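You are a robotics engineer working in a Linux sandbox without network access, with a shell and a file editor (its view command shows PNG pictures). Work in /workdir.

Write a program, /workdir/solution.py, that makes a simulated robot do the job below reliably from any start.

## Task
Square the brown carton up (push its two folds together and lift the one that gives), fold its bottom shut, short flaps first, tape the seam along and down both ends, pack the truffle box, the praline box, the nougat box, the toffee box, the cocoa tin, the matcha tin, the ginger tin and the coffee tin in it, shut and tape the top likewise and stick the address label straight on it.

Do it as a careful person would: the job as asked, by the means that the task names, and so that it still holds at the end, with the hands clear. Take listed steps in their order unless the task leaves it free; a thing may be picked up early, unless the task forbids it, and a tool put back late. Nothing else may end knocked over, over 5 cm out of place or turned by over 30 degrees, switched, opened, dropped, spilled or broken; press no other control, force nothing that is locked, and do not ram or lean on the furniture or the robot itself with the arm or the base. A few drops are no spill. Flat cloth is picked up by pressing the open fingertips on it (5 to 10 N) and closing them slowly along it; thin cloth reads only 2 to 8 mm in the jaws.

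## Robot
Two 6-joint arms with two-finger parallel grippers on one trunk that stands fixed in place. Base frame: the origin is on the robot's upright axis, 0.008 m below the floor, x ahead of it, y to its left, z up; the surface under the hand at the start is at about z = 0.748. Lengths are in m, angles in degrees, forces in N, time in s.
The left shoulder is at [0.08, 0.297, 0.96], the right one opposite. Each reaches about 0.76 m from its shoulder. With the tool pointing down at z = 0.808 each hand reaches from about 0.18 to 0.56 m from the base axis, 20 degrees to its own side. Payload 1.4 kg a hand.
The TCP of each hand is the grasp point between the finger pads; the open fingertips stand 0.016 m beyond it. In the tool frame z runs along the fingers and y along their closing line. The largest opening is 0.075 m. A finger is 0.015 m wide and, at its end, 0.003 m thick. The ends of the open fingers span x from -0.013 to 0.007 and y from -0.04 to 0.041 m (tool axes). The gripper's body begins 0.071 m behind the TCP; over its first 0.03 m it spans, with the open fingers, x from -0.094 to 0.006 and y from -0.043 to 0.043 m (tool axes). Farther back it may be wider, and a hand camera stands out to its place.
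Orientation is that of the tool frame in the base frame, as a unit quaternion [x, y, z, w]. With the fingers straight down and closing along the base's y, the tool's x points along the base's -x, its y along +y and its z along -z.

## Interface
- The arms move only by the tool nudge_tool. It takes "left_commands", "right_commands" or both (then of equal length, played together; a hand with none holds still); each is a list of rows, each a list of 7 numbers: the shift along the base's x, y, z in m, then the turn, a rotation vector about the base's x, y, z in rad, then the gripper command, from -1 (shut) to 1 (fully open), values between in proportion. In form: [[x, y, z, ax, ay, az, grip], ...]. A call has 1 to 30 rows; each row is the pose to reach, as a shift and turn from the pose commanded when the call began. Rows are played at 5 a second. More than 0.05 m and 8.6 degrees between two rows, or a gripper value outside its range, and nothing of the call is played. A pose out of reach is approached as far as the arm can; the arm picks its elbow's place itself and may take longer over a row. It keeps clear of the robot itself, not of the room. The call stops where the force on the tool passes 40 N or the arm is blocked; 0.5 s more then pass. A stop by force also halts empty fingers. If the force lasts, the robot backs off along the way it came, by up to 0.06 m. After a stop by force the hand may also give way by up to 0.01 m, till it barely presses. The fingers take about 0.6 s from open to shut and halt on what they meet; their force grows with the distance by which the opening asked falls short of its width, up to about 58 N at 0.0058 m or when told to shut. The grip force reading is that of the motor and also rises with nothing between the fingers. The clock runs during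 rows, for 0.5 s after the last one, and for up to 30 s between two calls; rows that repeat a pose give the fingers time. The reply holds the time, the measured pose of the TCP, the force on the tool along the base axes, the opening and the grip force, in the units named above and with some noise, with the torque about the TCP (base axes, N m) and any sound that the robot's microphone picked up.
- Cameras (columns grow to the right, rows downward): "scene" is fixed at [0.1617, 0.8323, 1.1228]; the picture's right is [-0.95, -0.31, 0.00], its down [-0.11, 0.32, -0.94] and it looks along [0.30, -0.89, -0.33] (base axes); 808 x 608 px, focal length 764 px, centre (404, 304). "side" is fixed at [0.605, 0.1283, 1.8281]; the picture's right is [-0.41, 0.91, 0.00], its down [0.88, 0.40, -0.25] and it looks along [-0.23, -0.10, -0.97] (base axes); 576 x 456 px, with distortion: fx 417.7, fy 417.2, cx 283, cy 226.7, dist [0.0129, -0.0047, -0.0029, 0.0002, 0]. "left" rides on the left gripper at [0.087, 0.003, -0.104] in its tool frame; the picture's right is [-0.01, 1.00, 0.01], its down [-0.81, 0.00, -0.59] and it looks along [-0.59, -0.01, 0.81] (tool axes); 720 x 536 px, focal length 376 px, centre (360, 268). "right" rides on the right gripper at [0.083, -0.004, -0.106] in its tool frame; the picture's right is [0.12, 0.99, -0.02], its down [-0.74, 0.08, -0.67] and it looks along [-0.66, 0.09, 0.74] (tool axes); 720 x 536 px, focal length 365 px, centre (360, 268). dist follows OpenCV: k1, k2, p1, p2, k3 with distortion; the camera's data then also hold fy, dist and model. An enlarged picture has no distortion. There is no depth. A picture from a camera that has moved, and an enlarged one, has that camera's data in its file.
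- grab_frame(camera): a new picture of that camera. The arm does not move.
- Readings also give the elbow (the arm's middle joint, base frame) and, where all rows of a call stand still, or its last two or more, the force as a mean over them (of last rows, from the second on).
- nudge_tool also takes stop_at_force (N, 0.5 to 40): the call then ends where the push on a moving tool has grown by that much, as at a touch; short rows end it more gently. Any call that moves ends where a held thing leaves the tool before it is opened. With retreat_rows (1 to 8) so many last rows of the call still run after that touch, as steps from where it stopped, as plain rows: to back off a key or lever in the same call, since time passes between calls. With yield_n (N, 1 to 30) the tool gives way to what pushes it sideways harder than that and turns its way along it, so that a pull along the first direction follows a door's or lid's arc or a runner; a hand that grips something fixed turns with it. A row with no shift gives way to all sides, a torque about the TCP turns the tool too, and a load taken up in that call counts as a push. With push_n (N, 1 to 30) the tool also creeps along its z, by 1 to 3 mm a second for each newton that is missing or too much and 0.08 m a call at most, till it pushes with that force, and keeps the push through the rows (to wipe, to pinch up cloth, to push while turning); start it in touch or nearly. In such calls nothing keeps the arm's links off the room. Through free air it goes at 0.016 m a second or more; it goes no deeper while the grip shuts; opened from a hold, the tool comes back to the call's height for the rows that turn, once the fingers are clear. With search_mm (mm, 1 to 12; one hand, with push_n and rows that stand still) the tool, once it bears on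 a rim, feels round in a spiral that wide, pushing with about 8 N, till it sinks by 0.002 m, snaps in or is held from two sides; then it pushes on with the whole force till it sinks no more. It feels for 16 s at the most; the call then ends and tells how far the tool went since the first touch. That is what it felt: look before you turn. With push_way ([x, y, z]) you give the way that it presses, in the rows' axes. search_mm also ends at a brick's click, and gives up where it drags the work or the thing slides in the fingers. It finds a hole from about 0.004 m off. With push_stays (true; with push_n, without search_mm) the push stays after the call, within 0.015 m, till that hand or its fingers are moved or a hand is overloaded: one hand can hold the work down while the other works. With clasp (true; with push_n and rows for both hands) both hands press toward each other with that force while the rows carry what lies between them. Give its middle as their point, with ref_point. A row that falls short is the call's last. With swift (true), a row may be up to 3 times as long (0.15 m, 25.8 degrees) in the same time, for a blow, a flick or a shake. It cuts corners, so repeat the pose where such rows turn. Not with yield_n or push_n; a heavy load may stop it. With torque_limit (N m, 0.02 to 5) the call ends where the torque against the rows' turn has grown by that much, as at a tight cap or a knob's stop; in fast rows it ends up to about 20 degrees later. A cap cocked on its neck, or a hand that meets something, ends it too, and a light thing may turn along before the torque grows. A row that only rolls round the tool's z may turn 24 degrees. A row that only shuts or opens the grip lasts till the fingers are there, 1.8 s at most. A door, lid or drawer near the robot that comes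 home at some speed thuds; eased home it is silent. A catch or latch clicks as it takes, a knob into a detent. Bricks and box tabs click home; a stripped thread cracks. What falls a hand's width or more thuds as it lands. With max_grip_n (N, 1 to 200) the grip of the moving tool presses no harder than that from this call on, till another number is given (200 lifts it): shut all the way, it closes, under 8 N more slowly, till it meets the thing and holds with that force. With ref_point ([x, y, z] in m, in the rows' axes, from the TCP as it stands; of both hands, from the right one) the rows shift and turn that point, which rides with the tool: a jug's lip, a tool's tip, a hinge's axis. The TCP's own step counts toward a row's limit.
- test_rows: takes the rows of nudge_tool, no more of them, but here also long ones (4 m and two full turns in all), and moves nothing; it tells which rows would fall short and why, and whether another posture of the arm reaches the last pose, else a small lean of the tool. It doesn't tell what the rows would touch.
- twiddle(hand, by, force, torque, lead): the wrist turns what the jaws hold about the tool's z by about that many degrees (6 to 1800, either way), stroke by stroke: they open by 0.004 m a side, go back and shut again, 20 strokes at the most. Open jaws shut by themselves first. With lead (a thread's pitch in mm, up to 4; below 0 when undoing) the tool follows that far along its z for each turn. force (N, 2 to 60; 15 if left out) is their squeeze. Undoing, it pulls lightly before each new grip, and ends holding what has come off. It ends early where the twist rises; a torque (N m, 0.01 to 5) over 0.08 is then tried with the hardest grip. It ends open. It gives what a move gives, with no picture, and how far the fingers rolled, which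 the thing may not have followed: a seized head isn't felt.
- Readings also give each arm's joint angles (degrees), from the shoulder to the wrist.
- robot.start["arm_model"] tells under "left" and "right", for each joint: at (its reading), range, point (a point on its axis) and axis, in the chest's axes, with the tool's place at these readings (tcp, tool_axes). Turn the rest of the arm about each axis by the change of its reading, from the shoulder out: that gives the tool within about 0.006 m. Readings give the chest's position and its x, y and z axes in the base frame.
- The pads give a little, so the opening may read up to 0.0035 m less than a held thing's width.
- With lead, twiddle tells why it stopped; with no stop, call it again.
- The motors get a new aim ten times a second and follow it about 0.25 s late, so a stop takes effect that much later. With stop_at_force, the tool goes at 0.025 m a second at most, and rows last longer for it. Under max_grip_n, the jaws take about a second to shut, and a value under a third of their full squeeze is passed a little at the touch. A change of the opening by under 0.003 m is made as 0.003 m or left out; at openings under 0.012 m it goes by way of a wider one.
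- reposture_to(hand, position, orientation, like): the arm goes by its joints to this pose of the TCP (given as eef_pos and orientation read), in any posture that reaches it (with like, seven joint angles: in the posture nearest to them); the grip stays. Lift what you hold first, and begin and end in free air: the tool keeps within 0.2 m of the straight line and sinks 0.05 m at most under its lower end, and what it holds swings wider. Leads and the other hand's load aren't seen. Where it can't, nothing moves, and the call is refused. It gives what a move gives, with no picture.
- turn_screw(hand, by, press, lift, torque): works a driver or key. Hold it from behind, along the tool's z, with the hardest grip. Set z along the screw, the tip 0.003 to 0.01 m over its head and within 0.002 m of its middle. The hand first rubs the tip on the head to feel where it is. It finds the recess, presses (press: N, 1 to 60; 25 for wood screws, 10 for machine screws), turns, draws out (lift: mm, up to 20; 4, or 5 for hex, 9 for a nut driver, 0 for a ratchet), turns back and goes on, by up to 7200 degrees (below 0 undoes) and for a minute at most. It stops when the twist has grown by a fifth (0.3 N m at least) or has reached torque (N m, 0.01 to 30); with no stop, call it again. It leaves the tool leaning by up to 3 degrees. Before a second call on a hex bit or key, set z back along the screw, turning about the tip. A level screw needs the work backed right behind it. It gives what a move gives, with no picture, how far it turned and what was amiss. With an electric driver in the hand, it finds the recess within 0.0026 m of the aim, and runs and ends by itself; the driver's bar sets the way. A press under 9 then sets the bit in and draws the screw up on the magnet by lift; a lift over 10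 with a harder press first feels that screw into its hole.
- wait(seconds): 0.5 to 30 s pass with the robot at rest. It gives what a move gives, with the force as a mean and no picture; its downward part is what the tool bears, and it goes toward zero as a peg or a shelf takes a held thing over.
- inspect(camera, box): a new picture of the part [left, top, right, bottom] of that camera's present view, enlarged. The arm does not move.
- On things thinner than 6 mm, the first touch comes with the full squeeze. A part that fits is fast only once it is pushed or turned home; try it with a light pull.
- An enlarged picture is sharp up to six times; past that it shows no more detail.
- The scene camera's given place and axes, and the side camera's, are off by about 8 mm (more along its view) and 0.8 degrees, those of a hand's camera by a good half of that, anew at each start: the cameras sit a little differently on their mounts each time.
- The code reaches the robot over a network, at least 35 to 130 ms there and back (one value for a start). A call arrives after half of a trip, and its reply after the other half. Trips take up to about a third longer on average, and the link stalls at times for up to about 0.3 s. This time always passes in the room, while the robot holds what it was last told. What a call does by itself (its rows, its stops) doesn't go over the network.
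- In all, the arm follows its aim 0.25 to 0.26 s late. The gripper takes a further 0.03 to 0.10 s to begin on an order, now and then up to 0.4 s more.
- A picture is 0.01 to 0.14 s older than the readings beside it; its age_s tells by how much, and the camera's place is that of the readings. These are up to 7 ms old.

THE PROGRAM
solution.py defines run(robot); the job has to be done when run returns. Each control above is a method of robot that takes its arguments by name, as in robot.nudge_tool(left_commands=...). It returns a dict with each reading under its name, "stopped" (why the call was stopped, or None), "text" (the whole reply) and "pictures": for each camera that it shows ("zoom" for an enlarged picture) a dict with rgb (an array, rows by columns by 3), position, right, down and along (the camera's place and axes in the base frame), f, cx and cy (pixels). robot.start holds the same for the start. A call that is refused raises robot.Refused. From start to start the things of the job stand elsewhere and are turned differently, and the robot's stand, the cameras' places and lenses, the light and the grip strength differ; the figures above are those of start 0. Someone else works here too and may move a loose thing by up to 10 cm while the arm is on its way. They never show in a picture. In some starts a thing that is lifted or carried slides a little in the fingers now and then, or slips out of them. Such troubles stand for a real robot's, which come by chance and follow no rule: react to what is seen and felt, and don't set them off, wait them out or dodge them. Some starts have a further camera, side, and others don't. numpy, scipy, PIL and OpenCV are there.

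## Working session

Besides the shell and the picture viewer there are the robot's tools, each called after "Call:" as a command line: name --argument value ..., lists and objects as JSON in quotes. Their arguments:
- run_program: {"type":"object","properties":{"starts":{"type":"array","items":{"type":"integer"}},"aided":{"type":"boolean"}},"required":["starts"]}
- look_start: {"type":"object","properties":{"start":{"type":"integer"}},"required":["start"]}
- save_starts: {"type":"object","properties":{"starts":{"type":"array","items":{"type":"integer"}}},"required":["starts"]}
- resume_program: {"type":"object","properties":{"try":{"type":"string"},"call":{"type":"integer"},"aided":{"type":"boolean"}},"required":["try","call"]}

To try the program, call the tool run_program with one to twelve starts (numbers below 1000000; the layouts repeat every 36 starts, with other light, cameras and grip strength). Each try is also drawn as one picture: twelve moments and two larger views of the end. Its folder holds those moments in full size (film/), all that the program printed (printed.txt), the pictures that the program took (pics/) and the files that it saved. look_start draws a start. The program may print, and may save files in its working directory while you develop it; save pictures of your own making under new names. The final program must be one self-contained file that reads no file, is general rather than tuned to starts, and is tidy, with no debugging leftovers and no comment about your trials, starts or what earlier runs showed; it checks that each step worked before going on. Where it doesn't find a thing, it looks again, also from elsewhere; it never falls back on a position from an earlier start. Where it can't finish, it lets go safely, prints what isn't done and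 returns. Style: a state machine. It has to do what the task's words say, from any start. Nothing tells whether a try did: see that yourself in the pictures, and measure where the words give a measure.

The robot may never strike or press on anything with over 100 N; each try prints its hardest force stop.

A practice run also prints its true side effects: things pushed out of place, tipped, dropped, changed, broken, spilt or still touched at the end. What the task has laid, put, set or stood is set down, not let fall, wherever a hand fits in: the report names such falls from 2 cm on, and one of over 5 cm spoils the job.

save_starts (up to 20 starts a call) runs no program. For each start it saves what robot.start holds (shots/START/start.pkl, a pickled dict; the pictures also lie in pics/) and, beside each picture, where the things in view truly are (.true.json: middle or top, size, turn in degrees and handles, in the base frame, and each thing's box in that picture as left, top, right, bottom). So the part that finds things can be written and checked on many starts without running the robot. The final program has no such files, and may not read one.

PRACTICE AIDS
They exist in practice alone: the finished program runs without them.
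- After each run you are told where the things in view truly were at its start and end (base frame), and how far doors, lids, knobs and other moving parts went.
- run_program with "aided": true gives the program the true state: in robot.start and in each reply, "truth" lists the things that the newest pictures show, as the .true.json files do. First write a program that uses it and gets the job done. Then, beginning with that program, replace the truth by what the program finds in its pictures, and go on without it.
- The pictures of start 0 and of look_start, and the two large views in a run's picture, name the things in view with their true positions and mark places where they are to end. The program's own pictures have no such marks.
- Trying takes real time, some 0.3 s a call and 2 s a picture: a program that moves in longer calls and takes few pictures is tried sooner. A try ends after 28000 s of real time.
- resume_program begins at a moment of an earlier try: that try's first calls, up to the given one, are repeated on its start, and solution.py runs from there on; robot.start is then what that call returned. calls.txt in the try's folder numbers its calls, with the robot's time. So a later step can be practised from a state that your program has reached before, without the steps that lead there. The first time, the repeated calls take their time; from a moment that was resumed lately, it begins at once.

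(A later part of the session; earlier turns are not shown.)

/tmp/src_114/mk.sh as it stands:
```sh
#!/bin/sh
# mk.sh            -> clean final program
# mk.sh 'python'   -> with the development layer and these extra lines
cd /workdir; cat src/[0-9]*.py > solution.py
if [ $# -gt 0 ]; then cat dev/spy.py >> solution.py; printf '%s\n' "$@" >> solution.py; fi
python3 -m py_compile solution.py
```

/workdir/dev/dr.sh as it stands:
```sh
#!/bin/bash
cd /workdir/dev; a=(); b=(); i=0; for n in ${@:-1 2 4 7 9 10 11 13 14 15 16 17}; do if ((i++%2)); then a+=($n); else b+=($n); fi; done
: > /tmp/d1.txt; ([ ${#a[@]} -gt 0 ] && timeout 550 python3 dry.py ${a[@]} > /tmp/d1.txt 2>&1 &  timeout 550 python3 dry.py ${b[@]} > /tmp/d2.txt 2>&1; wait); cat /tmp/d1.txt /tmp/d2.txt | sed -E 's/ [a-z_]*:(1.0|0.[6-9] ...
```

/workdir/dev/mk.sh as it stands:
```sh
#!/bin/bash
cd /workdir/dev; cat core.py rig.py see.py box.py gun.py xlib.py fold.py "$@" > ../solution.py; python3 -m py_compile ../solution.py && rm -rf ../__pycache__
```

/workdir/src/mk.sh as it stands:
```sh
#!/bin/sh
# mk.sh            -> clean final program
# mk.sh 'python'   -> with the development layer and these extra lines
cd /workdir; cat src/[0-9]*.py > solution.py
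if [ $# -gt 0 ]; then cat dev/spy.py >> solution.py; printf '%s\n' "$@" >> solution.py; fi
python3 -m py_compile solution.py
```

View /tmp/g.png

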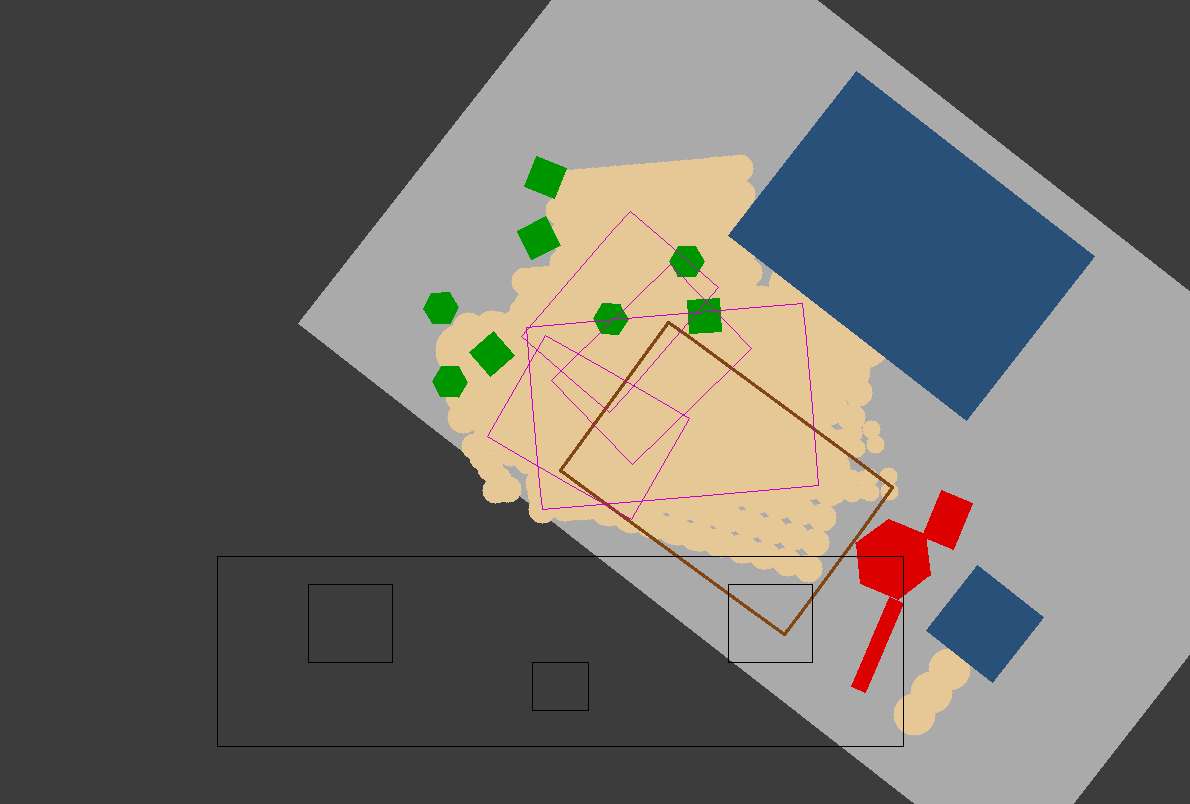

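```bash
cd /workdir; dev/dr.sh 0 1 2 3 4 5 6 7 8 9 11 12 13 14 15 16 17 | cut -c1-150; src/mk.sh "def UNTIL(job): return sum(job.failures.values())>9 or max(job.failures.values(),default=0)>3 or job.n>1900"; rm -rf /tmp/src_121; cp -r src /tmp/src_121; df -h /workdir | tail -1
```

```text
1 ok cpu 27 sim 1657 g g g g D GUN1(.37,-.67,28) g prepare:.1/7s C(.45,-.15,-46) g S(.43,-.16,-76) turn_over:.4/5s C(.43,.05,-120) set_up:.3 pack:.3 C
3 ok cpu 40 sim 1589 g g GUN1(.53,-.54,36) C(.43,-.13,-46) g S(.43,-.13,-76) turn_over:.4/5s C(.36,.04,-116) pack:.3 C(.48,-.13,-44) S(.40,-.04,-29)/2
5 ok cpu 25 sim 1651 g g g GUN1(.56,-.51,36) S(.46,.02,-80) C(.41,.01,-80) C(.43,-.13,-46) stand:.5 g g S(.43,-.13,-76) turn_over:.4/6s C(.42,.05,-120
7 ok cpu 26 sim 1667 g g g g GUN1(.34,-.71,20) S(.46,-.04,-94) C(.41,-.04,-94) C(.43,-.13,-46) stand:.5 g S(.43,-.13,-76) turn_over:.4/6s C(.42,.05,-1
9 ok cpu 31 sim 1659 g g g N D GUN1(.32,-.70,20) C(.42,-.13,-46) S(.40,-.13,-76) turn_over:.4/7s C(.40,.02,-120) set_up:.5 g pack:.3/3s C(.48,-.13,-44
12 ok cpu 26 sim 1632 g g GUN1(.47,-.62,20) S(.46,-.01,-83) C(.41,-.02,-83) C(.43,-.13,-46) stand:.5 S(.43,-.13,-76) turn_over:.4/6s C(.42,.05,-120) s
14 ok cpu 29 sim 1694 g g g g g GUN1(.50,-.59,-108) g S(.46,-.04,-95) C(.41,-.04,-95) C(.43,-.13,-46) stand:.5 g S(.43,-.13,-76) turn_over:.4/6s C(.36
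16 ok cpu 23 sim 1695 g g GUN1(.44,-.59,28) square:.3 C(.43,-.13,-46) g g S(.43,-.13,-76) turn_over:.4/5s C(.40,.04,-96) C(.42,.05,-120) pack:.3 C(.48
0 ok cpu 42 sim 1609 g g N D GUN1(.55,-.55,-92)/19s S(.43,-.01,-89) C(.38,-.01,-89) C(.43,-.13,-46) stand:.5 g S(.43,-.13,-76) turn_over:.4/6s C(.42,.
2 ok cpu 32 sim 1838 g g g g GUN1(.29,-.58,20) g D g D g prepare:.0/8s square:.3 S(.52,.05,-83) C(.47,.04,-83) C(.45,-.15,-46) stand:.4 g g g g g gath
4 ok cpu 31 sim 1691 g g g g g GUN1(.25,-.60,4) S(.43,.08,-69) C(.38,.06,-69) C(.43,-.13,-46) stand:.4/3s g S(.43,-.13,-76) turn_over:.4/7s C(.42,.05,
6 ok cpu 22 sim 1614 g g GUN1(.47,-.62,28) C(.43,-.13,-46) g g S(.43,-.13,-76) turn_over:.4/6s C(.42,.05,-120) set_up:.3 pack:.3 C(.48,-.13,-44)
8 ok cpu 28 sim 1665 g g g GUN1(.49,-.61,28) S(.46,-.01,-88) C(.41,-.01,-88) C(.43,-.13,-46) stand:.5 S(.43,-.13,-76) turn_over:.4/6s C(.42,.05,-120) 
11 ok cpu 24 sim 1646 g g g g g GUN1(.48,-.46,44) prepare:.4/5s square:.4 C(.45,-.15,-46) g gather:.3 S(.43,-.16,-76) turn_over:.4/5s C(.43,.05,-120) 
13 ok cpu 26 sim 1653 g g g GUN1(.43,-.65,20) prepare:.5/8s C(.48,-.13,-43) g g g D g gather:.0 S(.43,-.13,-76) turn_over:.4/4s C(.46,.05,-120) pack:.
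15 ok cpu 31 sim 1680 g g g D g D g D g D g g GUN1(.44,-.65,20) prepare:.0/13s square:.4 C(.48,-.12,-43) g S(.49,-.13,-76) turn_over:.4/4s C(.46,.05,-
17 ok cpu 28 sim 1727 g g g g GUN1(.42,-.53,36) square:.3 S(.55,.17,-93) C(.50,.17,-93) C(.42,-.13,-46) stand:.4 g g S(.40,-.13,-76) turn_over:.4/6s C
/dev/vda        252G   25G   57G  31% /
```

Call:
run_program --starts '[384,385,386,391,393,370,387,379,378,389,395,375]' --aided true

```text
start 384: the program ran to its end; ended at 1383 s after 844 calls; force stops 0; side effects: none; picture: runs/121_start384/film.png
truly, at the start (base frame, m): brown carton middle [0.421, -0.076, 0.732], turned -75.0 degrees; truffle box middle [0.463, 0.389, 0.749], turned -94.0 degrees; brown carton inside top [0.378, -0.087, 0.814], turned -75.0 degrees; praline box middle [0.681, -0.093, 0.749], turned 97.0 degrees; nougat box middle [0.47, 0.148, 0.749], turned 78.0 degrees; toffee box middle [0.592, 0.35, 0.749], turned -115.0 degrees; cocoa tin middle [0.679, 0.21, 0.749], turned 123.0 degrees; matcha tin middle [0.431, 0.28, 0.749], turned 174.0 degrees; ginger tin middle [0.595, 0.132, 0.749], turned 145.0 degrees; coffee tin middle [0.401, 0.159, 0.749], turned 60.0 degrees; address label middle [0.43, -0.578, 0.806], turned -118.0 degrees; red tape gun middle [0.438, -0.412, 0.76], turned -26.0 degrees; brown carton right bottom flap middle [0.387, -0.287, 0.735], turned to -0.0 degrees (shut 90.0, open 0.0); brown carton back bottom flap middle [0.374, -0.254, 0.742], turned to 0.0 degrees (shut 90.0, open 0.0); label feeder middle [0.459, -0.593, 0.768], turned -118.0 degrees; brown carton back wall middle [0.463, -0.23, 0.742], turned to 178.0 degrees (shut 90.0, open 0.0)
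truly, at the end (base frame, m): brown carton middle [0.521, -0.06, 0.783], turned -44.0 degrees; truffle box middle [0.524, -0.097, 0.755], turned -134.0 degrees; brown carton inside top [0.464, -0.118, 0.739], turned -44.0 degrees; praline box middle [0.487, -0.061, 0.755], turned -134.0 degrees; nougat box middle [0.439, -0.173, 0.754], turned 46.0 degrees; toffee box middle [0.398, -0.133, 0.756], turned -45.0 degrees; cocoa tin middle [0.434, -0.148, 0.791], turned -121.0 degrees; matcha tin middle [0.484, -0.132, 0.755], turned 129.0 degrees; ginger tin middle [0.448, -0.099, 0.755], turned -81.0 degrees; coffee tin middle [0.494, -0.086, 0.791], turned -35.0 degrees; address label middle [0.43, -0.578, 0.806], turned -118.0 degrees; brown carton front top flap middle [0.521, -0.06, 0.874], turned to 0.8 degrees (shut 90.0, open 0.0); brown carton left top flap middle [0.413, -0.066, 0.834], turned to 84.0 degrees (shut 90.0, open 0.0); brown carton right top flap middle [0.52, -0.175, 0.829], turned to 91.2 degrees (shut 90.0, open 0.0); brown carton back top flap middle [0.431, -0.162, 0.864], turned to 42.5 degrees (shut 90.0, open 0.0); brown carton front bottom flap middle [0.493, -0.089, 0.732], turned to 90.0 degrees (shut 90.0, open 0.0)
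truly, parts that move: brown carton right bottom flap turns from 90 (shut) to 0 (open) degrees: -0 at the start, -1.5 to 161.7 on the way, 89.7 at the end; brown carton back bottom flap turns from 90 (shut) to 0 (open) degrees: 0 at the start, -12.9 to 90.4 on the way, 90 at the end; brown carton back wall turns from 90 (shut) to 0 (open) degrees: 178 at the start, 45 to 178 on the way, 92.4 at the end; brown carton front bottom flap turns from 90 (shut) to 0 (open) degrees: 0 at the start, -0.7 to 90.3 on the way, 90 at the end; brown carton left bottom flap turns from 90 (shut) to 0 (open) degrees: 0 at the start, 0 to 156.7 on the way, 89.7 at the end; brown carton left wall turns from 90 (shut) to 0 (open) degrees: 2 at the start, 2 to 125.7 on the way, 87.6 at the end; brown carton back top flap turns from 90 (shut) to 0 (open) degrees: 0 at the start, -0.9 to 85 on the way, 42.5 at the end; brown carton right top flap turns from 90 (shut) to 0 (open) degrees: -0 at the start, -0.5 to 160.7 on the way, 91.2 at the end
done 4 {('gather', 3, 0): 1, ('fold', 4, 8): 4} 844

start 385: the program ran to its end; ended at 1697 s after 1014 calls; force stops 0; side effects: none; picture: runs/121_start385/film.png
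truly, at the start (base frame, m): truffle box middle [0.686, 0.039, 0.763], turned 100.0 degrees; brown carton inside top [0.485, 0.151, 0.829], turned -109.0 degrees; praline box middle [0.639, 0.302, 0.763], turned 132.0 degrees; nougat box middle [0.361, 0.156, 0.763], turned 175.0 degrees; toffee box middle [0.732, 0.2, 0.763], turned 33.0 degrees; cocoa tin middle [0.543, 0.365, 0.764], turned -73.0 degrees; matcha tin middle [0.655, 0.394, 0.764], turned -110.0 degrees; ginger tin middle [0.464, 0.41, 0.764], turned 73.0 degrees; coffee tin middle [0.399, 0.478, 0.764], turned -46.0 degrees; address label middle [0.546, -0.455, 0.821], turned -90.0 degrees; brown carton back bottom flap middle [0.389, 0.015, 0.757], turned to 0.0 degrees (shut 90.0, open 0.0); brown carton right bottom flap middle [0.381, -0.02, 0.75], turned to -0.0 degrees (shut 90.0, open 0.0); brown carton back wall middle [0.475, -0.015, 0.757], turned to 178.0 degrees (shut 90.0, open 0.0); brown carton right wall middle [0.463, -0.048, 0.75], turned to 2.0 degrees (shut 90.0, open 0.0); brown carton front bottom flap middle [0.441, 0.166, 0.747], turned to 0.0 degrees (shut 90.0, open 0.0); brown carton left bottom flap middle [0.456, 0.198, 0.754], turned to 0.0 degrees (shut 90.0, open 0.0)
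truly, at the end (base frame, m): brown carton middle [0.54, -0.074, 0.798], turned -45.0 degrees; truffle box middle [0.506, -0.076, 0.769], turned -134.0 degrees; brown carton inside top [0.482, -0.132, 0.753], turned -45.0 degrees; praline box middle [0.43, -0.154, 0.77], turned -135.0 degrees; nougat box middle [0.541, -0.111, 0.769], turned 136.0 degrees; toffee box middle [0.462, -0.192, 0.769], turned -45.0 degrees; cocoa tin middle [0.46, -0.17, 0.806], turned -58.0 degrees; matcha tin middle [0.514, -0.106, 0.806], turned 122.0 degrees; ginger tin middle [0.502, -0.151, 0.77], turned 28.0 degrees; coffee tin middle [0.473, -0.111, 0.77], turned 87.0 degrees; address label middle [0.453, -0.168, 0.85], turned 45.0 degrees; brown carton back wall middle [0.429, -0.194, 0.798], turned to 92.4 degrees (shut 90.0, open 0.0); brown carton back top flap middle [0.457, -0.165, 0.848], turned to 90.5 degrees (shut 90.0, open 0.0); label feeder middle [0.579, -0.454, 0.783], turned -90.0 degrees; brown carton right top flap middle [0.537, -0.19, 0.837], turned to 100.8 degrees (shut 90.0, open 0.0); brown carton back bottom flap middle [0.457, -0.165, 0.747], turned to 90.0 degrees (shut 90.0, open 0.0)
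truly, parts that move: brown carton back bottom flap turns from 90 (shut) to 0 (open) degrees: 0 at the start, -10.8 to 90.3 on the way, 90 at the end; brown carton right bottom flap turns from 90 (shut) to 0 (open) degrees: -0 at the start, -0.1 to 155 on the way, 89.7 at the end; brown carton back wall turns from 90 (shut) to 0 (open) degrees: 178 at the start, 85.7 to 178 on the way, 92.4 at the end; brown carton right wall turns from 90 (shut) to 0 (open) degrees: 2 at the start, 2 to 130.8 on the way, 87.6 at the end; brown carton front bottom flap turns from 90 (shut) to 0 (open) degrees: 0 at the start, -0.1 to 90.4 on the way, 90 at the end; brown carton left bottom flap turns from 90 (shut) to 0 (open) degrees: 0 at the start, -0.6 to 163.8 on the way, 89.7 at the end; brown carton right top flap turns from 90 (shut) to 0 (open) degrees: -0 at the start, -2 to 172 on the way, 100.8 at the end; brown carton back top flap turns from 90 (shut) to 0 (open) degrees: 0 at the start, -8.7 to 90.6 on the way, 90.5 at the end
done 7 {('prepare', 0, 0): 1, ('pack', 3, 0): 1, ('pack', 3, 3): 1} 1014

start 386: the program ran to its end; ended at 1657 s after 1020 calls; force stops 0; side effects: none; picture: runs/121_start386/film.png
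truly, at the start (base frame, m): brown carton middle [0.368, 0.076, 0.751], turned -84.0 degrees; truffle box middle [0.613, 0.291, 0.767], turned -138.0 degrees; brown carton inside top [0.323, 0.071, 0.832], turned -84.0 degrees; praline box middle [0.349, 0.437, 0.767], turned -14.0 degrees; nougat box middle [0.427, 0.247, 0.767], turned 138.0 degrees; toffee box middle [0.426, 0.348, 0.767], turned -135.0 degrees; cocoa tin middle [0.57, 0.423, 0.767], turned -94.0 degrees; matcha tin middle [0.566, 0.063, 0.767], turned -149.0 degrees; ginger tin middle [0.238, 0.243, 0.767], turned 96.0 degrees; coffee tin middle [0.339, 0.364, 0.767], turned 118.0 degrees; address label middle [0.442, -0.429, 0.824], turned -87.0 degrees; brown carton back bottom flap middle [0.293, -0.092, 0.76], turned to 0.0 degrees (shut 90.0, open 0.0); brown carton front bottom flap middle [0.277, 0.067, 0.751], turned to 0.0 degrees (shut 90.0, open 0.0); brown carton left bottom flap middle [0.277, 0.102, 0.757], turned to 0.0 degrees (shut 90.0, open 0.0); brown carton back wall middle [0.383, -0.083, 0.76], turned to 178.0 degrees (shut 90.0, open 0.0); brown carton left wall middle [0.364, 0.111, 0.757], turned to 2.0 degrees (shut 90.0, open 0.0)
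truly, at the end (base frame, m): brown carton middle [0.576, -0.036, 0.801], turned -46.0 degrees; truffle box middle [0.497, -0.153, 0.773], turned 135.0 degrees; brown carton inside top [0.517, -0.093, 0.757], turned -46.0 degrees; praline box middle [0.542, -0.039, 0.773], turned 46.0 degrees; nougat box middle [0.462, -0.118, 0.773], turned -135.0 degrees; toffee box middle [0.577, -0.074, 0.773], turned 136.0 degrees; cocoa tin middle [0.538, -0.114, 0.773], turned -55.0 degrees; matcha tin middle [0.495, -0.132, 0.809], turned -107.0 degrees; ginger tin middle [0.552, -0.07, 0.809], turned -18.0 degrees; coffee tin middle [0.502, -0.081, 0.773], turned -109.0 degrees; address label middle [0.486, -0.13, 0.854], turned 44.0 degrees; label feeder middle [0.475, -0.427, 0.786], turned -87.0 degrees; red tape gun middle [0.433, -0.287, 0.778], turned 23.0 degrees; brown carton back wall middle [0.463, -0.155, 0.801], turned to 92.4 degrees (shut 90.0, open 0.0); brown carton back top flap middle [0.492, -0.127, 0.852], turned to 90.4 degrees (shut 90.0, open 0.0); brown carton right top flap middle [0.572, -0.151, 0.842], turned to 98.6 degrees (shut 90.0, open 0.0)
truly, parts that move: brown carton back bottom flap turns from 90 (shut) to 0 (open) degrees: 0 at the start, -18.8 to 90.3 on the way, 90 at the end; brown carton front bottom flap turns from 90 (shut) to 0 (open) degrees: 0 at the start, 0 to 90.3 on the way, 90 at the end; brown carton left bottom flap turns from 90 (shut) to 0 (open) degrees: 0 at the start, 0 to 153.7 on the way, 89.7 at the end; brown carton back wall turns from 90 (shut) to 0 (open) degrees: 178 at the start, 61.4 to 178 on the way, 92.4 at the end; brown carton left wall turns from 90 (shut) to 0 (open) degrees: 2 at the start,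 2 to 127.2 on the way, 87.6 at the end; brown carton back top flap turns from 90 (shut) to 0 (open) degrees: 0 at the start, -0.1 to 90.5 on the way, 90.4 at the end; brown carton left top flap turns from 90 (shut) to 0 (open) degrees: 0 at the start, -0.1 to 160.2 on the way, 91.2 at the end; brown carton right bottom flap turns from 90 (shut) to 0 (open) degrees: -0 at the start, -0 to 152.3 on the way, 89.8 at the end
done 7 {('pack', 3, 3): 1, ('pack', 3, 5): 1} 1020

start 391: the program ran to its end; ended at 1614 s after 955 calls; force stops 0; side effects: none; picture: runs/121_start391/film.png
truly, at the start (base frame, m): brown carton middle [0.409, -0.014, 0.75], turned -75.0 degrees; truffle box middle [0.419, 0.433, 0.767], turned 177.0 degrees; brown carton inside top [0.366, -0.026, 0.832], turned -75.0 degrees; praline box middle [0.45, 0.174, 0.767], turned -85.0 degrees; nougat box middle [0.738, 0.262, 0.767], turned 127.0 degrees; toffee box middle [0.344, 0.223, 0.767], turned -122.0 degrees; cocoa tin middle [0.47, 0.318, 0.767], turned 56.0 degrees; matcha tin middle [0.704, 0.101, 0.767], turned -100.0 degrees; ginger tin middle [0.632, 0.275, 0.767], turned 116.0 degrees; coffee tin middle [0.524, 0.245, 0.767], turned -28.0 degrees; address label middle [0.426, -0.521, 0.824], turned -96.0 degrees; brown carton left bottom flap middle [0.315, -0.003, 0.757], turned to 0.0 degrees (shut 90.0, open 0.0); brown carton front bottom flap middle [0.321, -0.038, 0.75], turned to 0.0 degrees (shut 90.0, open 0.0); brown carton left wall middle [0.4, 0.02, 0.757], turned to 2.0 degrees (shut 90.0, open 0.0); brown carton back bottom flap middle [0.362, -0.192, 0.76], turned to 0.0 degrees (shut 90.0, open 0.0); brown carton left top flap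 middle [0.484, 0.042, 0.757], turned to 0.0 degrees (shut 90.0, open 0.0)
truly, at the end (base frame, m): brown carton middle [0.515, -0.062, 0.801], turned -43.0 degrees; truffle box middle [0.406, -0.148, 0.773], turned -41.0 degrees; brown carton inside top [0.459, -0.121, 0.756], turned -43.0 degrees; praline box middle [0.482, -0.065, 0.772], turned 48.0 degrees; nougat box middle [0.518, -0.099, 0.773], turned 48.0 degrees; toffee box middle [0.449, -0.174, 0.772], turned 139.0 degrees; cocoa tin middle [0.491, -0.091, 0.809], turned -74.0 degrees; matcha tin middle [0.488, -0.136, 0.773], turned -146.0 degrees; ginger tin middle [0.448, -0.108, 0.773], turned -138.0 degrees; coffee tin middle [0.44, -0.159, 0.809], turned -14.0 degrees; address label middle [0.49, -0.096, 0.854], turned 48.0 degrees; red tape gun middle [0.408, -0.374, 0.778], turned 14.0 degrees; label feeder middle [0.459, -0.525, 0.786], turned -96.0 degrees; brown carton back wall middle [0.408, -0.185, 0.801], turned to 92.4 degrees (shut 90.0, open 0.0); brown carton back top flap middle [0.436, -0.156, 0.852], turned to 90.3 degrees (shut 90.0, open 0.0); brown carton right top flap middle [0.516, -0.177, 0.844], turned to 95.0 degrees (shut 90.0, open 0.0)
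truly, parts that move: brown carton left bottom flap turns from 90 (shut) to 0 (open) degrees: 0 at the start, 0 to 151.8 on the way, 89.7 at the end; brown carton front bottom flap turns from 90 (shut) to 0 (open) degrees: 0 at the start, 0 to 90.3 on the way, 90 at the end; brown carton left wall turns from 90 (shut) to 0 (open) degrees: 2 at the start, 2 to 127.3 on the way, 87.6 at the end; brown carton back bottom flap turns from 90 (shut) to 0 (open) degrees: 0 at the start, -11.6 to 90.3 on the way, 90 at the end; brown carton left top flap turns from 90 (shut) to 0 (open) degrees: 0 at the start, 0 to 161.9 on the way, 91.7 at the end; brown carton right bottom flap turns from 90 (shut) to 0 (open) degrees: -0 at the start, -0.3 to 162 on the way, 89.8 at the end; brown carton back wall turns from 90 (shut) to 0 (open) degrees: 178 at the start, 85.5 to 178 on the way, 92.4 at the end; brown carton right top flap turns from 90 (shut) to 0 (open) degrees: -0 at the start, -2.2 to 163.6 on the way, 95 at the end
done 7 {('pack', 3, 0): 1} 955

start 393: the program ran to its end; ended at 1673 s after 1009 calls; force stops 0; side effects: none; picture: runs/121_start393/film.png
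truly, at the start (base frame, m): brown carton middle [0.29, 0.116, 0.743], turned -86.0 degrees; truffle box middle [0.475, 0.221, 0.76], turned -66.0 degrees; brown carton inside top [0.246, 0.113, 0.825], turned -86.0 degrees; praline box middle [0.356, 0.323, 0.76], turned -7.0 degrees; nougat box middle [0.219, 0.418, 0.76], turned 72.0 degrees; toffee box middle [0.417, 0.427, 0.76], turned -120.0 degrees; cocoa tin middle [0.247, 0.345, 0.76], turned -44.0 degrees; matcha tin middle [0.544, 0.325, 0.76], turned 111.0 degrees; ginger tin middle [0.483, 0.076, 0.76], turned 41.0 degrees; coffee tin middle [0.593, 0.208, 0.76], turned -74.0 degrees; address label middle [0.29, -0.502, 0.817], turned -62.0 degrees; brown carton back wall middle [0.301, -0.043, 0.753], turned to 178.0 degrees (shut 90.0, open 0.0); brown carton back bottom flap middle [0.21, -0.05, 0.753], turned to 0.0 degrees (shut 90.0, open 0.0); brown carton front bottom flap middle [0.199, 0.11, 0.743], turned to 0.0 degrees (shut 90.0, open 0.0); brown carton left wall middle [0.288, 0.151, 0.75], turned to 2.0 degrees (shut 90.0, open 0.0); brown carton back top flap middle [0.392, -0.037, 0.753], turned to 0.0 degrees (shut 90.0, open 0.0)
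truly, at the end (base frame, m): brown carton middle [0.483, -0.017, 0.794], turned -76.0 degrees; truffle box middle [0.454, -0.002, 0.766], turned 105.0 degrees; brown carton inside top [0.404, -0.038, 0.75], turned -76.0 degrees; praline box middle [0.344, -0.029, 0.766], turned 105.0 degrees; nougat box middle [0.356, -0.078, 0.765], turned -75.0 degrees; cocoa tin middle [0.445, -0.035, 0.802], turned 163.0 degrees; matcha tin middle [0.368, -0.059, 0.802], turned 97.0 degrees; ginger tin middle [0.401, -0.016, 0.766], turned 150.0 degrees; coffee tin middle [0.414, -0.064, 0.766], turned -155.0 degrees; address label middle [0.363, -0.056, 0.846], turned 16.0 degrees; label feeder middle [0.319, -0.486, 0.779], turned -62.0 degrees; red tape gun middle [0.456, -0.307, 0.771], turned -44.0 degrees; brown carton right wall middle [0.434, -0.154, 0.794], turned to 87.6 degrees (shut 90.0, open 0.0); brown carton back top flap middle [0.366, -0.054, 0.844], turned to 90.4 degrees (shut 90.0, open 0.0); brown carton back wall middle [0.327, -0.064, 0.794], turned to 92.4 degrees (shut 90.0, open 0.0); brown carton left wall middle [0.376, 0.072, 0.794], turned to 87.6 degrees (shut 90.0, open 0.0)
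truly, parts that move: brown carton back wall turns from 90 (shut) to 0 (open) degrees: 178 at the start, 49.4 to 178 on the way, 92.4 at the end; brown carton back bottom flap turns from 90 (shut) to 0 (open) degrees: 0 at the start, -14.9 to 90.4 on the way, 90 at the end; brown carton front bottom flap turns from 90 (shut) to 0 (open) degrees: 0 at the start, -0.3 to 90.3 on the way, 90 at the end; brown carton left wall turns from 90 (shut) to 0 (open) degrees: 2 at the start, 2 to 130.6 on the way, 87.6 at the end; brown carton back top flap turns from 90 (shut) to 0 (open) degrees: 0 at the start, -1.3 to 90.6 on the way, 90.4 at the end; brown carton front top flap turns from 90 (shut) to 0 (open) degrees: 0 at the start, -8.9 to 90.4 on the way, 90.3 at the end; brown carton left top flap turns from 90 (shut) to 0 (open) degrees: 0 at the start, -0.5 to 163 on the way, 94.6 at the end; brown carton left bottom flap turns from 90 (shut) to 0 (open) degrees: 0 at the start, 0 to 155.5 on the way, 89.7 at the end
done 7 {('prepare', 0, 0): 1, ('pack', 3, 3): 1} 1009

start 370: the program ran to its end; ended at 1788 s after 1080 calls; force stops 0; side effects: none; picture: runs/121_start370/film.png
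truly, at the start (base frame, m): brown carton middle [0.46, 0.055, 0.749], turned -106.0 degrees; truffle box middle [0.579, 0.232, 0.765], turned -113.0 degrees; brown carton inside top [0.417, 0.067, 0.831], turned -106.0 degrees; praline box middle [0.667, 0.122, 0.765], turned 25.0 degrees; nougat box middle [0.604, 0.381, 0.765], turned 164.0 degrees; toffee box middle [0.453, 0.398, 0.765], turned -33.0 degrees; cocoa tin middle [0.467, 0.235, 0.766], turned 67.0 degrees; matcha tin middle [0.664, 0.214, 0.766], turned 126.0 degrees; ginger tin middle [0.639, -0.02, 0.766], turned 118.0 degrees; coffee tin middle [0.536, 0.469, 0.766], turned -29.0 degrees; address label middle [0.586, -0.502, 0.822], turned -94.0 degrees; brown carton back bottom flap middle [0.328, -0.073, 0.759], turned to 0.0 degrees (shut 90.0, open 0.0); brown carton back wall middle [0.415, -0.099, 0.759], turned to 178.0 degrees (shut 90.0, open 0.0); brown carton front bottom flap middle [0.373, 0.081, 0.749], turned to 0.0 degrees (shut 90.0, open 0.0); brown carton left bottom flap middle [0.386, 0.113, 0.756], turned to 0.0 degrees (shut 90.0, open 0.0); brown carton left wall middle [0.47, 0.089, 0.756], turned to 2.0 degrees (shut 90.0, open 0.0)
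truly, at the end (base frame, m): brown carton middle [0.424, -0.19, 0.8], turned 135.0 degrees; truffle box middle [0.458, -0.188, 0.771], turned -44.0 degrees; brown carton inside top [0.482, -0.133, 0.755], turned 135.0 degrees; praline box middle [0.503, -0.075, 0.771], turned 136.0 degrees; nougat box middle [0.423, -0.153, 0.771], turned -134.0 degrees; toffee box middle [0.539, -0.109, 0.772], turned -134.0 degrees; cocoa tin middle [0.461, -0.113, 0.772], turned -163.0 degrees; matcha tin middle [0.507, -0.099, 0.807], turned -5.0 degrees; ginger tin middle [0.497, -0.147, 0.772], turned 73.0 degrees; coffee tin middle [0.454, -0.163, 0.807], turned -36.0 degrees; address label middle [0.45, -0.163, 0.852], turned 45.0 degrees; red tape gun middle [0.45, -0.313, 0.776], turned -45.0 degrees; brown carton front top flap middle [0.453, -0.161, 0.85], turned to 90.3 degrees (shut 90.0, open 0.0); brown carton left top flap middle [0.533, -0.185, 0.843], turned to 94.4 degrees (shut 90.0, open 0.0); brown carton left wall middle [0.562, -0.213, 0.8], turned to 87.6 degrees (shut 90.0, open 0.0); brown carton front bottom flap middle [0.453, -0.161, 0.749], turned to 90.0 degrees (shut 90.0, open 0.0)
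truly, parts that move: brown carton back bottom flap turns from 90 (shut) to 0 (open) degrees: 0 at the start, -14.3 to 90.3 on the way, 90 at the end; brown carton back wall turns from 90 (shut) to 0 (open) degrees: 178 at the start, 45 to 178 on the way, 92.4 at the end; brown carton front bottom flap turns from 90 (shut) to 0 (open) degrees: 0 at the start, 0 to 90.4 on the way, 90 at the end; brown carton left bottom flap turns from 90 (shut) to 0 (open) degrees: 0 at the start, -0.6 to 164.3 on the way, 89.7 at the end; brown carton left wall turns from 90 (shut) to 0 (open) degrees: 2 at the start, 2 to 135 on the way, 87.6 at the end; brown carton back top flap turns from 90 (shut) to 0 (open) degrees: 0 at the start, -8.5 to 90.4 on the way, 90.4 at the end; brown carton right bottom flap turns from 90 (shut) to 0 (open) degrees: -0 at the start, -0.1 to 156.3 on the way, 89.7 at the end; brown carton right wall turns from 90 (shut) to 0 (open) degrees: 2 at the start, 2 to 135 on the way, 87.6 at the end
done 7 {('pack', 3, 1): 2, ('pack', 3, 4): 1, ('pack', 3, 7): 1} 1080

start 387: the program ran to its end; ended at 1719 s after 999 calls; force stops 0; side effects: none; picture: runs/121_start387/film.png
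truly, at the start (base frame, m): brown carton middle [0.438, 0.101, 0.746], turned -84.0 degrees; truffle box middle [0.389, 0.475, 0.762], turned -126.0 degrees; brown carton inside top [0.394, 0.097, 0.827], turned -84.0 degrees; praline box middle [0.511, 0.475, 0.762], turned -4.0 degrees; nougat box middle [0.366, 0.341, 0.762], turned -140.0 degrees; toffee box middle [0.627, 0.365, 0.762], turned 12.0 degrees; cocoa tin middle [0.577, 0.423, 0.762], turned 15.0 degrees; matcha tin middle [0.515, 0.276, 0.762], turned 48.0 degrees; ginger tin middle [0.611, 0.287, 0.762], turned 78.0 degrees; coffee tin middle [0.642, 0.114, 0.762], turned 85.0 degrees; address label middle [0.514, -0.4, 0.819], turned -85.0 degrees; brown carton left bottom flap middle [0.347, 0.127, 0.752], turned to 0.0 degrees (shut 90.0, open 0.0); label feeder middle [0.547, -0.398, 0.781], turned -85.0 degrees; brown carton left wall middle [0.434, 0.136, 0.752], turned to 2.0 degrees (shut 90.0, open 0.0); red tape gun middle [0.501, -0.265, 0.773], turned 23.0 degrees; brown carton front bottom flap middle [0.347, 0.092, 0.746], turned to 0.0 degrees (shut 90.0, open 0.0)
truly, at the end (base frame, m): brown carton middle [0.382, -0.154, 0.796], turned 138.0 degrees; truffle box middle [0.377, -0.116, 0.768], turned -42.0 degrees; brown carton inside top [0.437, -0.093, 0.752], turned 138.0 degrees; praline box middle [0.414, -0.149, 0.768], turned -132.0 degrees; nougat box middle [0.454, -0.033, 0.768], turned -40.0 degrees; toffee box middle [0.491, -0.069, 0.768], turned -42.0 degrees; cocoa tin middle [0.454, -0.107, 0.768], turned -27.0 degrees; matcha tin middle [0.417, -0.075, 0.768], turned 152.0 degrees; ginger tin middle [0.413, -0.127, 0.804], turned 166.0 degrees; coffee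 tin middle [0.465, -0.068, 0.804], turned 18.0 degrees; address label middle [0.408, -0.125, 0.849], turned 48.0 degrees; label feeder middle [0.547, -0.398, 0.781], turned -85.0 degrees; red tape gun middle [0.507, -0.275, 0.773], turned 15.0 degrees; brown carton front top flap middle [0.409, -0.124, 0.847], turned to 90.2 degrees (shut 90.0, open 0.0); brown carton left top flap middle [0.49, -0.143, 0.842], turned to 91.8 degrees (shut 90.0, open 0.0); brown carton left wall middle [0.521, -0.169, 0.796], turned to 87.6 degrees (shut 90.0, open 0.0)
truly, parts that move: brown carton left bottom flap turns from 90 (shut) to 0 (open) degrees: 0 at the start, -0.4 to 166.4 on the way, 89.7 at the end; brown carton left wall turns from 90 (shut) to 0 (open) degrees: 2 at the start, 2 to 135 on the way, 87.6 at the end; brown carton front bottom flap turns from 90 (shut) to 0 (open) degrees: 0 at the start, 0 to 90.4 on the way, 90 at the end; brown carton back bottom flap turns from 90 (shut) to 0 (open) degrees: 0 at the start, -15.6 to 90.3 on the way, 90 at the end; brown carton right bottom flap turns from 90 (shut) to 0 (open) degrees: -0 at the start, -0.4 to 157 on the way, 89.8 at the end; brown carton back wall turns from 90 (shut) to 0 (open) degrees: 178 at the start, 85.8 to 178 on the way, 92.4 at the end; brown carton right wall turns from 90 (shut) to 0 (open) degrees: 2 at the start, 2 to 129.2 on the way, 87.6 at the end; brown carton back top flap turns from 90 (shut) to 0 (open) degrees: 0 at the start, -9.1 to 90 on the way, 89.9 at the end
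done 7 {('gather', 3, 0): 1} 999

start 379: the program ran to its end; ended at 1844 s after 1088 calls; force stops 0; side effects: none; picture: runs/121_start379/film.png
truly, at the start (base frame, m): brown carton middle [0.384, 0.155, 0.744], turned -73.0 degrees; truffle box middle [0.269, 0.327, 0.76], turned -170.0 degrees; brown carton inside top [0.342, 0.141, 0.826], turned -73.0 degrees; praline box middle [0.608, 0.138, 0.76], turned -50.0 degrees; nougat box middle [0.555, 0.471, 0.76], turned 29.0 degrees; toffee box middle [0.468, 0.406, 0.76], turned 89.0 degrees; cocoa tin middle [0.269, 0.423, 0.761], turned -67.0 degrees; matcha tin middle [0.29, 0.534, 0.761], turned -170.0 degrees; ginger tin middle [0.627, 0.274, 0.761], turned 98.0 degrees; coffee tin middle [0.348, 0.401, 0.761], turned -29.0 degrees; address label middle [0.435, -0.362, 0.818], turned -90.0 degrees; brown carton back bottom flap middle [0.345, -0.025, 0.754], turned to 0.0 degrees (shut 90.0, open 0.0); brown carton front bottom flap middle [0.297, 0.127, 0.744], turned to 0.0 degrees (shut 90.0, open 0.0); brown carton right bottom flap middle [0.36, -0.058, 0.747], turned to -0.0 degrees (shut 90.0, open 0.0); brown carton left bottom flap middle [0.291, 0.162, 0.751], turned to 0.0 degrees (shut 90.0, open 0.0); brown carton back wall middle [0.432, 0.002, 0.754], turned to 178.0 degrees (shut 90.0, open 0.0)
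truly, at the end (base frame, m): brown carton middle [0.577, -0.005, 0.795], turned -44.0 degrees; truffle box middle [0.544, -0.008, 0.766], turned -133.0 degrees; brown carton inside top [0.52, -0.063, 0.75], turned -44.0 degrees; praline box middle [0.467, -0.091, 0.766], turned 46.0 degrees; nougat box middle [0.58, -0.043, 0.767], turned -43.0 degrees; toffee box middle [0.502, -0.126, 0.766], turned 46.0 degrees; cocoa tin middle [0.505, -0.048, 0.767], turned 17.0 degrees; matcha tin middle [0.556, -0.041, 0.803], turned 120.0 degrees; ginger tin middle [0.496, -0.096, 0.803], turned -150.0 degrees; coffee tin middle [0.541, -0.081, 0.767], turned -73.0 degrees; address label middle [0.493, -0.1, 0.848], turned 51.0 degrees; label feeder middle [0.468, -0.362, 0.78], turned -90.0 degrees; red tape gun middle [0.42, -0.237, 0.771], turned 14.0 degrees; brown carton back wall middle [0.468, -0.127, 0.795], turned to 92.4 degrees (shut 90.0, open 0.0); brown carton back top flap middle [0.496, -0.097, 0.845], turned to 90.2 degrees (shut 90.0, open 0.0); brown carton right top flap middle [0.576, -0.12, 0.842], turned to 89.9 degrees (shut 90.0, open 0.0)
truly, parts that move: brown carton back bottom flap turns from 90 (shut) to 0 (open) degrees: 0 at the start, -15.6 to 90.3 on the way, 90 at the end; brown carton front bottom flap turns from 90 (shut) to 0 (open) degrees: 0 at the start, -1.4 to 90.3 on the way, 90 at the end; brown carton right bottom flap turns from 90 (shut) to 0 (open) degrees: -0 at the start, -0.1 to 155.2 on the way, 89.7 at the end; brown carton left bottom flap turns from 90 (shut) to 0 (open) degrees: 0 at the start, -0.6 to 160.4 on the way, 89.7 at the end; brown carton back wall turns from 90 (shut) to 0 (open) degrees: 178 at the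 start, 86 to 178 on the way, 92.4 at the end; brown carton right wall turns from 90 (shut) to 0 (open) degrees: 2 at the start, 2 to 129.5 on the way, 87.6 at the end; brown carton left wall turns from 90 (shut) to 0 (open) degrees: 2 at the start, 2 to 135 on the way, 87.6 at the end; brown carton left top flap turns from 90 (shut) to 0 (open) degrees: 0 at the start, -0.9 to 160.2 on the way, 90.3 at the end
done 7 {('fold', 1, 0): 1, ('take_stock', 1, 0): 2} 1088

start 378: the program ran to its end; ended at 1882 s after 1098 calls; force stops 0; side effects: none; picture: runs/121_start378/film.png
truly, at the start (base frame, m): brown carton middle [0.442, 0.023, 0.745], turned -84.0 degrees; truffle box middle [0.652, 0.363, 0.761], turned 21.0 degrees; brown carton inside top [0.397, 0.019, 0.826], turned -84.0 degrees; praline box middle [0.315, 0.266, 0.761], turned -94.0 degrees; nougat box middle [0.591, 0.239, 0.761], turned -50.0 degrees; toffee box middle [0.339, 0.345, 0.761], turned -179.0 degrees; cocoa tin middle [0.359, 0.438, 0.761], turned -59.0 degrees; matcha tin middle [0.484, 0.328, 0.761], turned 76.0 degrees; ginger tin middle [0.422, 0.436, 0.761], turned -155.0 degrees; coffee tin middle [0.638, 0.085, 0.761], turned 37.0 degrees; address label middle [0.461, -0.463, 0.818], turned -91.0 degrees; red tape gun middle [0.453, -0.325, 0.772], turned 14.0 degrees; label feeder middle [0.494, -0.464, 0.78], turned -91.0 degrees; brown carton right bottom flap middle [0.373, -0.179, 0.748], turned to -0.0 degrees (shut 90.0, open 0.0); brown carton back bottom flap middle [0.366, -0.145, 0.754], turned to 0.0 degrees (shut 90.0, open 0.0); brown carton right wall middle [0.46, -0.171, 0.748], turned to 2.0 degrees (shut 90.0, open 0.0)
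truly, at the end (base frame, m): brown carton middle [0.541, -0.042, 0.795], turned -35.0 degrees; truffle box middle [0.547, -0.077, 0.767], turned -34.0 degrees; brown carton inside top [0.494, -0.109, 0.751], turned -35.0 degrees; praline box middle [0.507, -0.049, 0.767], turned -34.0 degrees; nougat box middle [0.49, -0.163, 0.767], turned -121.0 degrees; toffee box middle [0.443, -0.142, 0.767], turned -34.0 degrees; cocoa tin middle [0.477, -0.097, 0.767], turned 82.0 degrees; matcha tin middle [0.478, -0.146, 0.803], turned 132.0 degrees; ginger tin middle [0.52, -0.076, 0.803], turned 144.0 degrees; coffee tin middle [0.523, -0.117, 0.767], turned -2.0 degrees; address label middle [0.512, -0.082, 0.848], turned 55.0 degrees; label feeder middle [0.494, -0.464, 0.78], turned -91.0 degrees; red tape gun middle [0.448, -0.329, 0.772], turned 15.0 degrees; brown carton back wall middle [0.452, -0.179, 0.795], turned to 92.4 degrees (shut 90.0, open 0.0); brown carton back top flap middle [0.475, -0.146, 0.846], turned to 90.3 degrees (shut 90.0, open 0.0); brown carton right top flap middle [0.558, -0.156, 0.84], turned to 92.7 degrees (shut 90.0, open 0.0)
truly, parts that move: brown carton right bottom flap turns from 90 (shut) to 0 (open) degrees: -0 at the start, -0.1 to 156.5 on the way, 89.7 at the end; brown carton back bottom flap turns from 90 (shut) to 0 (open) degrees: 0 at the start, -13.7 to 90.3 on the way, 90 at the end; brown carton right wall turns from 90 (shut) to 0 (open) degrees: 2 at the start, 2 to 128.5 on the way, 87.6 at the end; brown carton back wall turns from 90 (shut) to 0 (open) degrees: 178 at the start, 85.5 to 178 on the way, 92.4 at the end; brown carton front bottom flap turns from 90 (shut) to 0 (open) degrees: 0 at the start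, -1.5 to 90.4 on the way, 90 at the end; brown carton left bottom flap turns from 90 (shut) to 0 (open) degrees: 0 at the start, -0.3 to 158.4 on the way, 89.7 at the end; brown carton left wall turns from 90 (shut) to 0 (open) degrees: 2 at the start, 2 to 135 on the way, 87.6 at the end; brown carton back top flap turns from 90 (shut) to 0 (open) degrees: 0 at the start, -9 to 90.4 on the way, 90.3 at the end
done 7 {('tape', 2, 0): 1, ('pack', 3, 2): 1, ('pack', 3, 4): 1} 1098

start 389: the program ran to its end; ended at 1770 s after 1071 calls; force stops 0; side effects: none; picture: runs/121_start389/film.png
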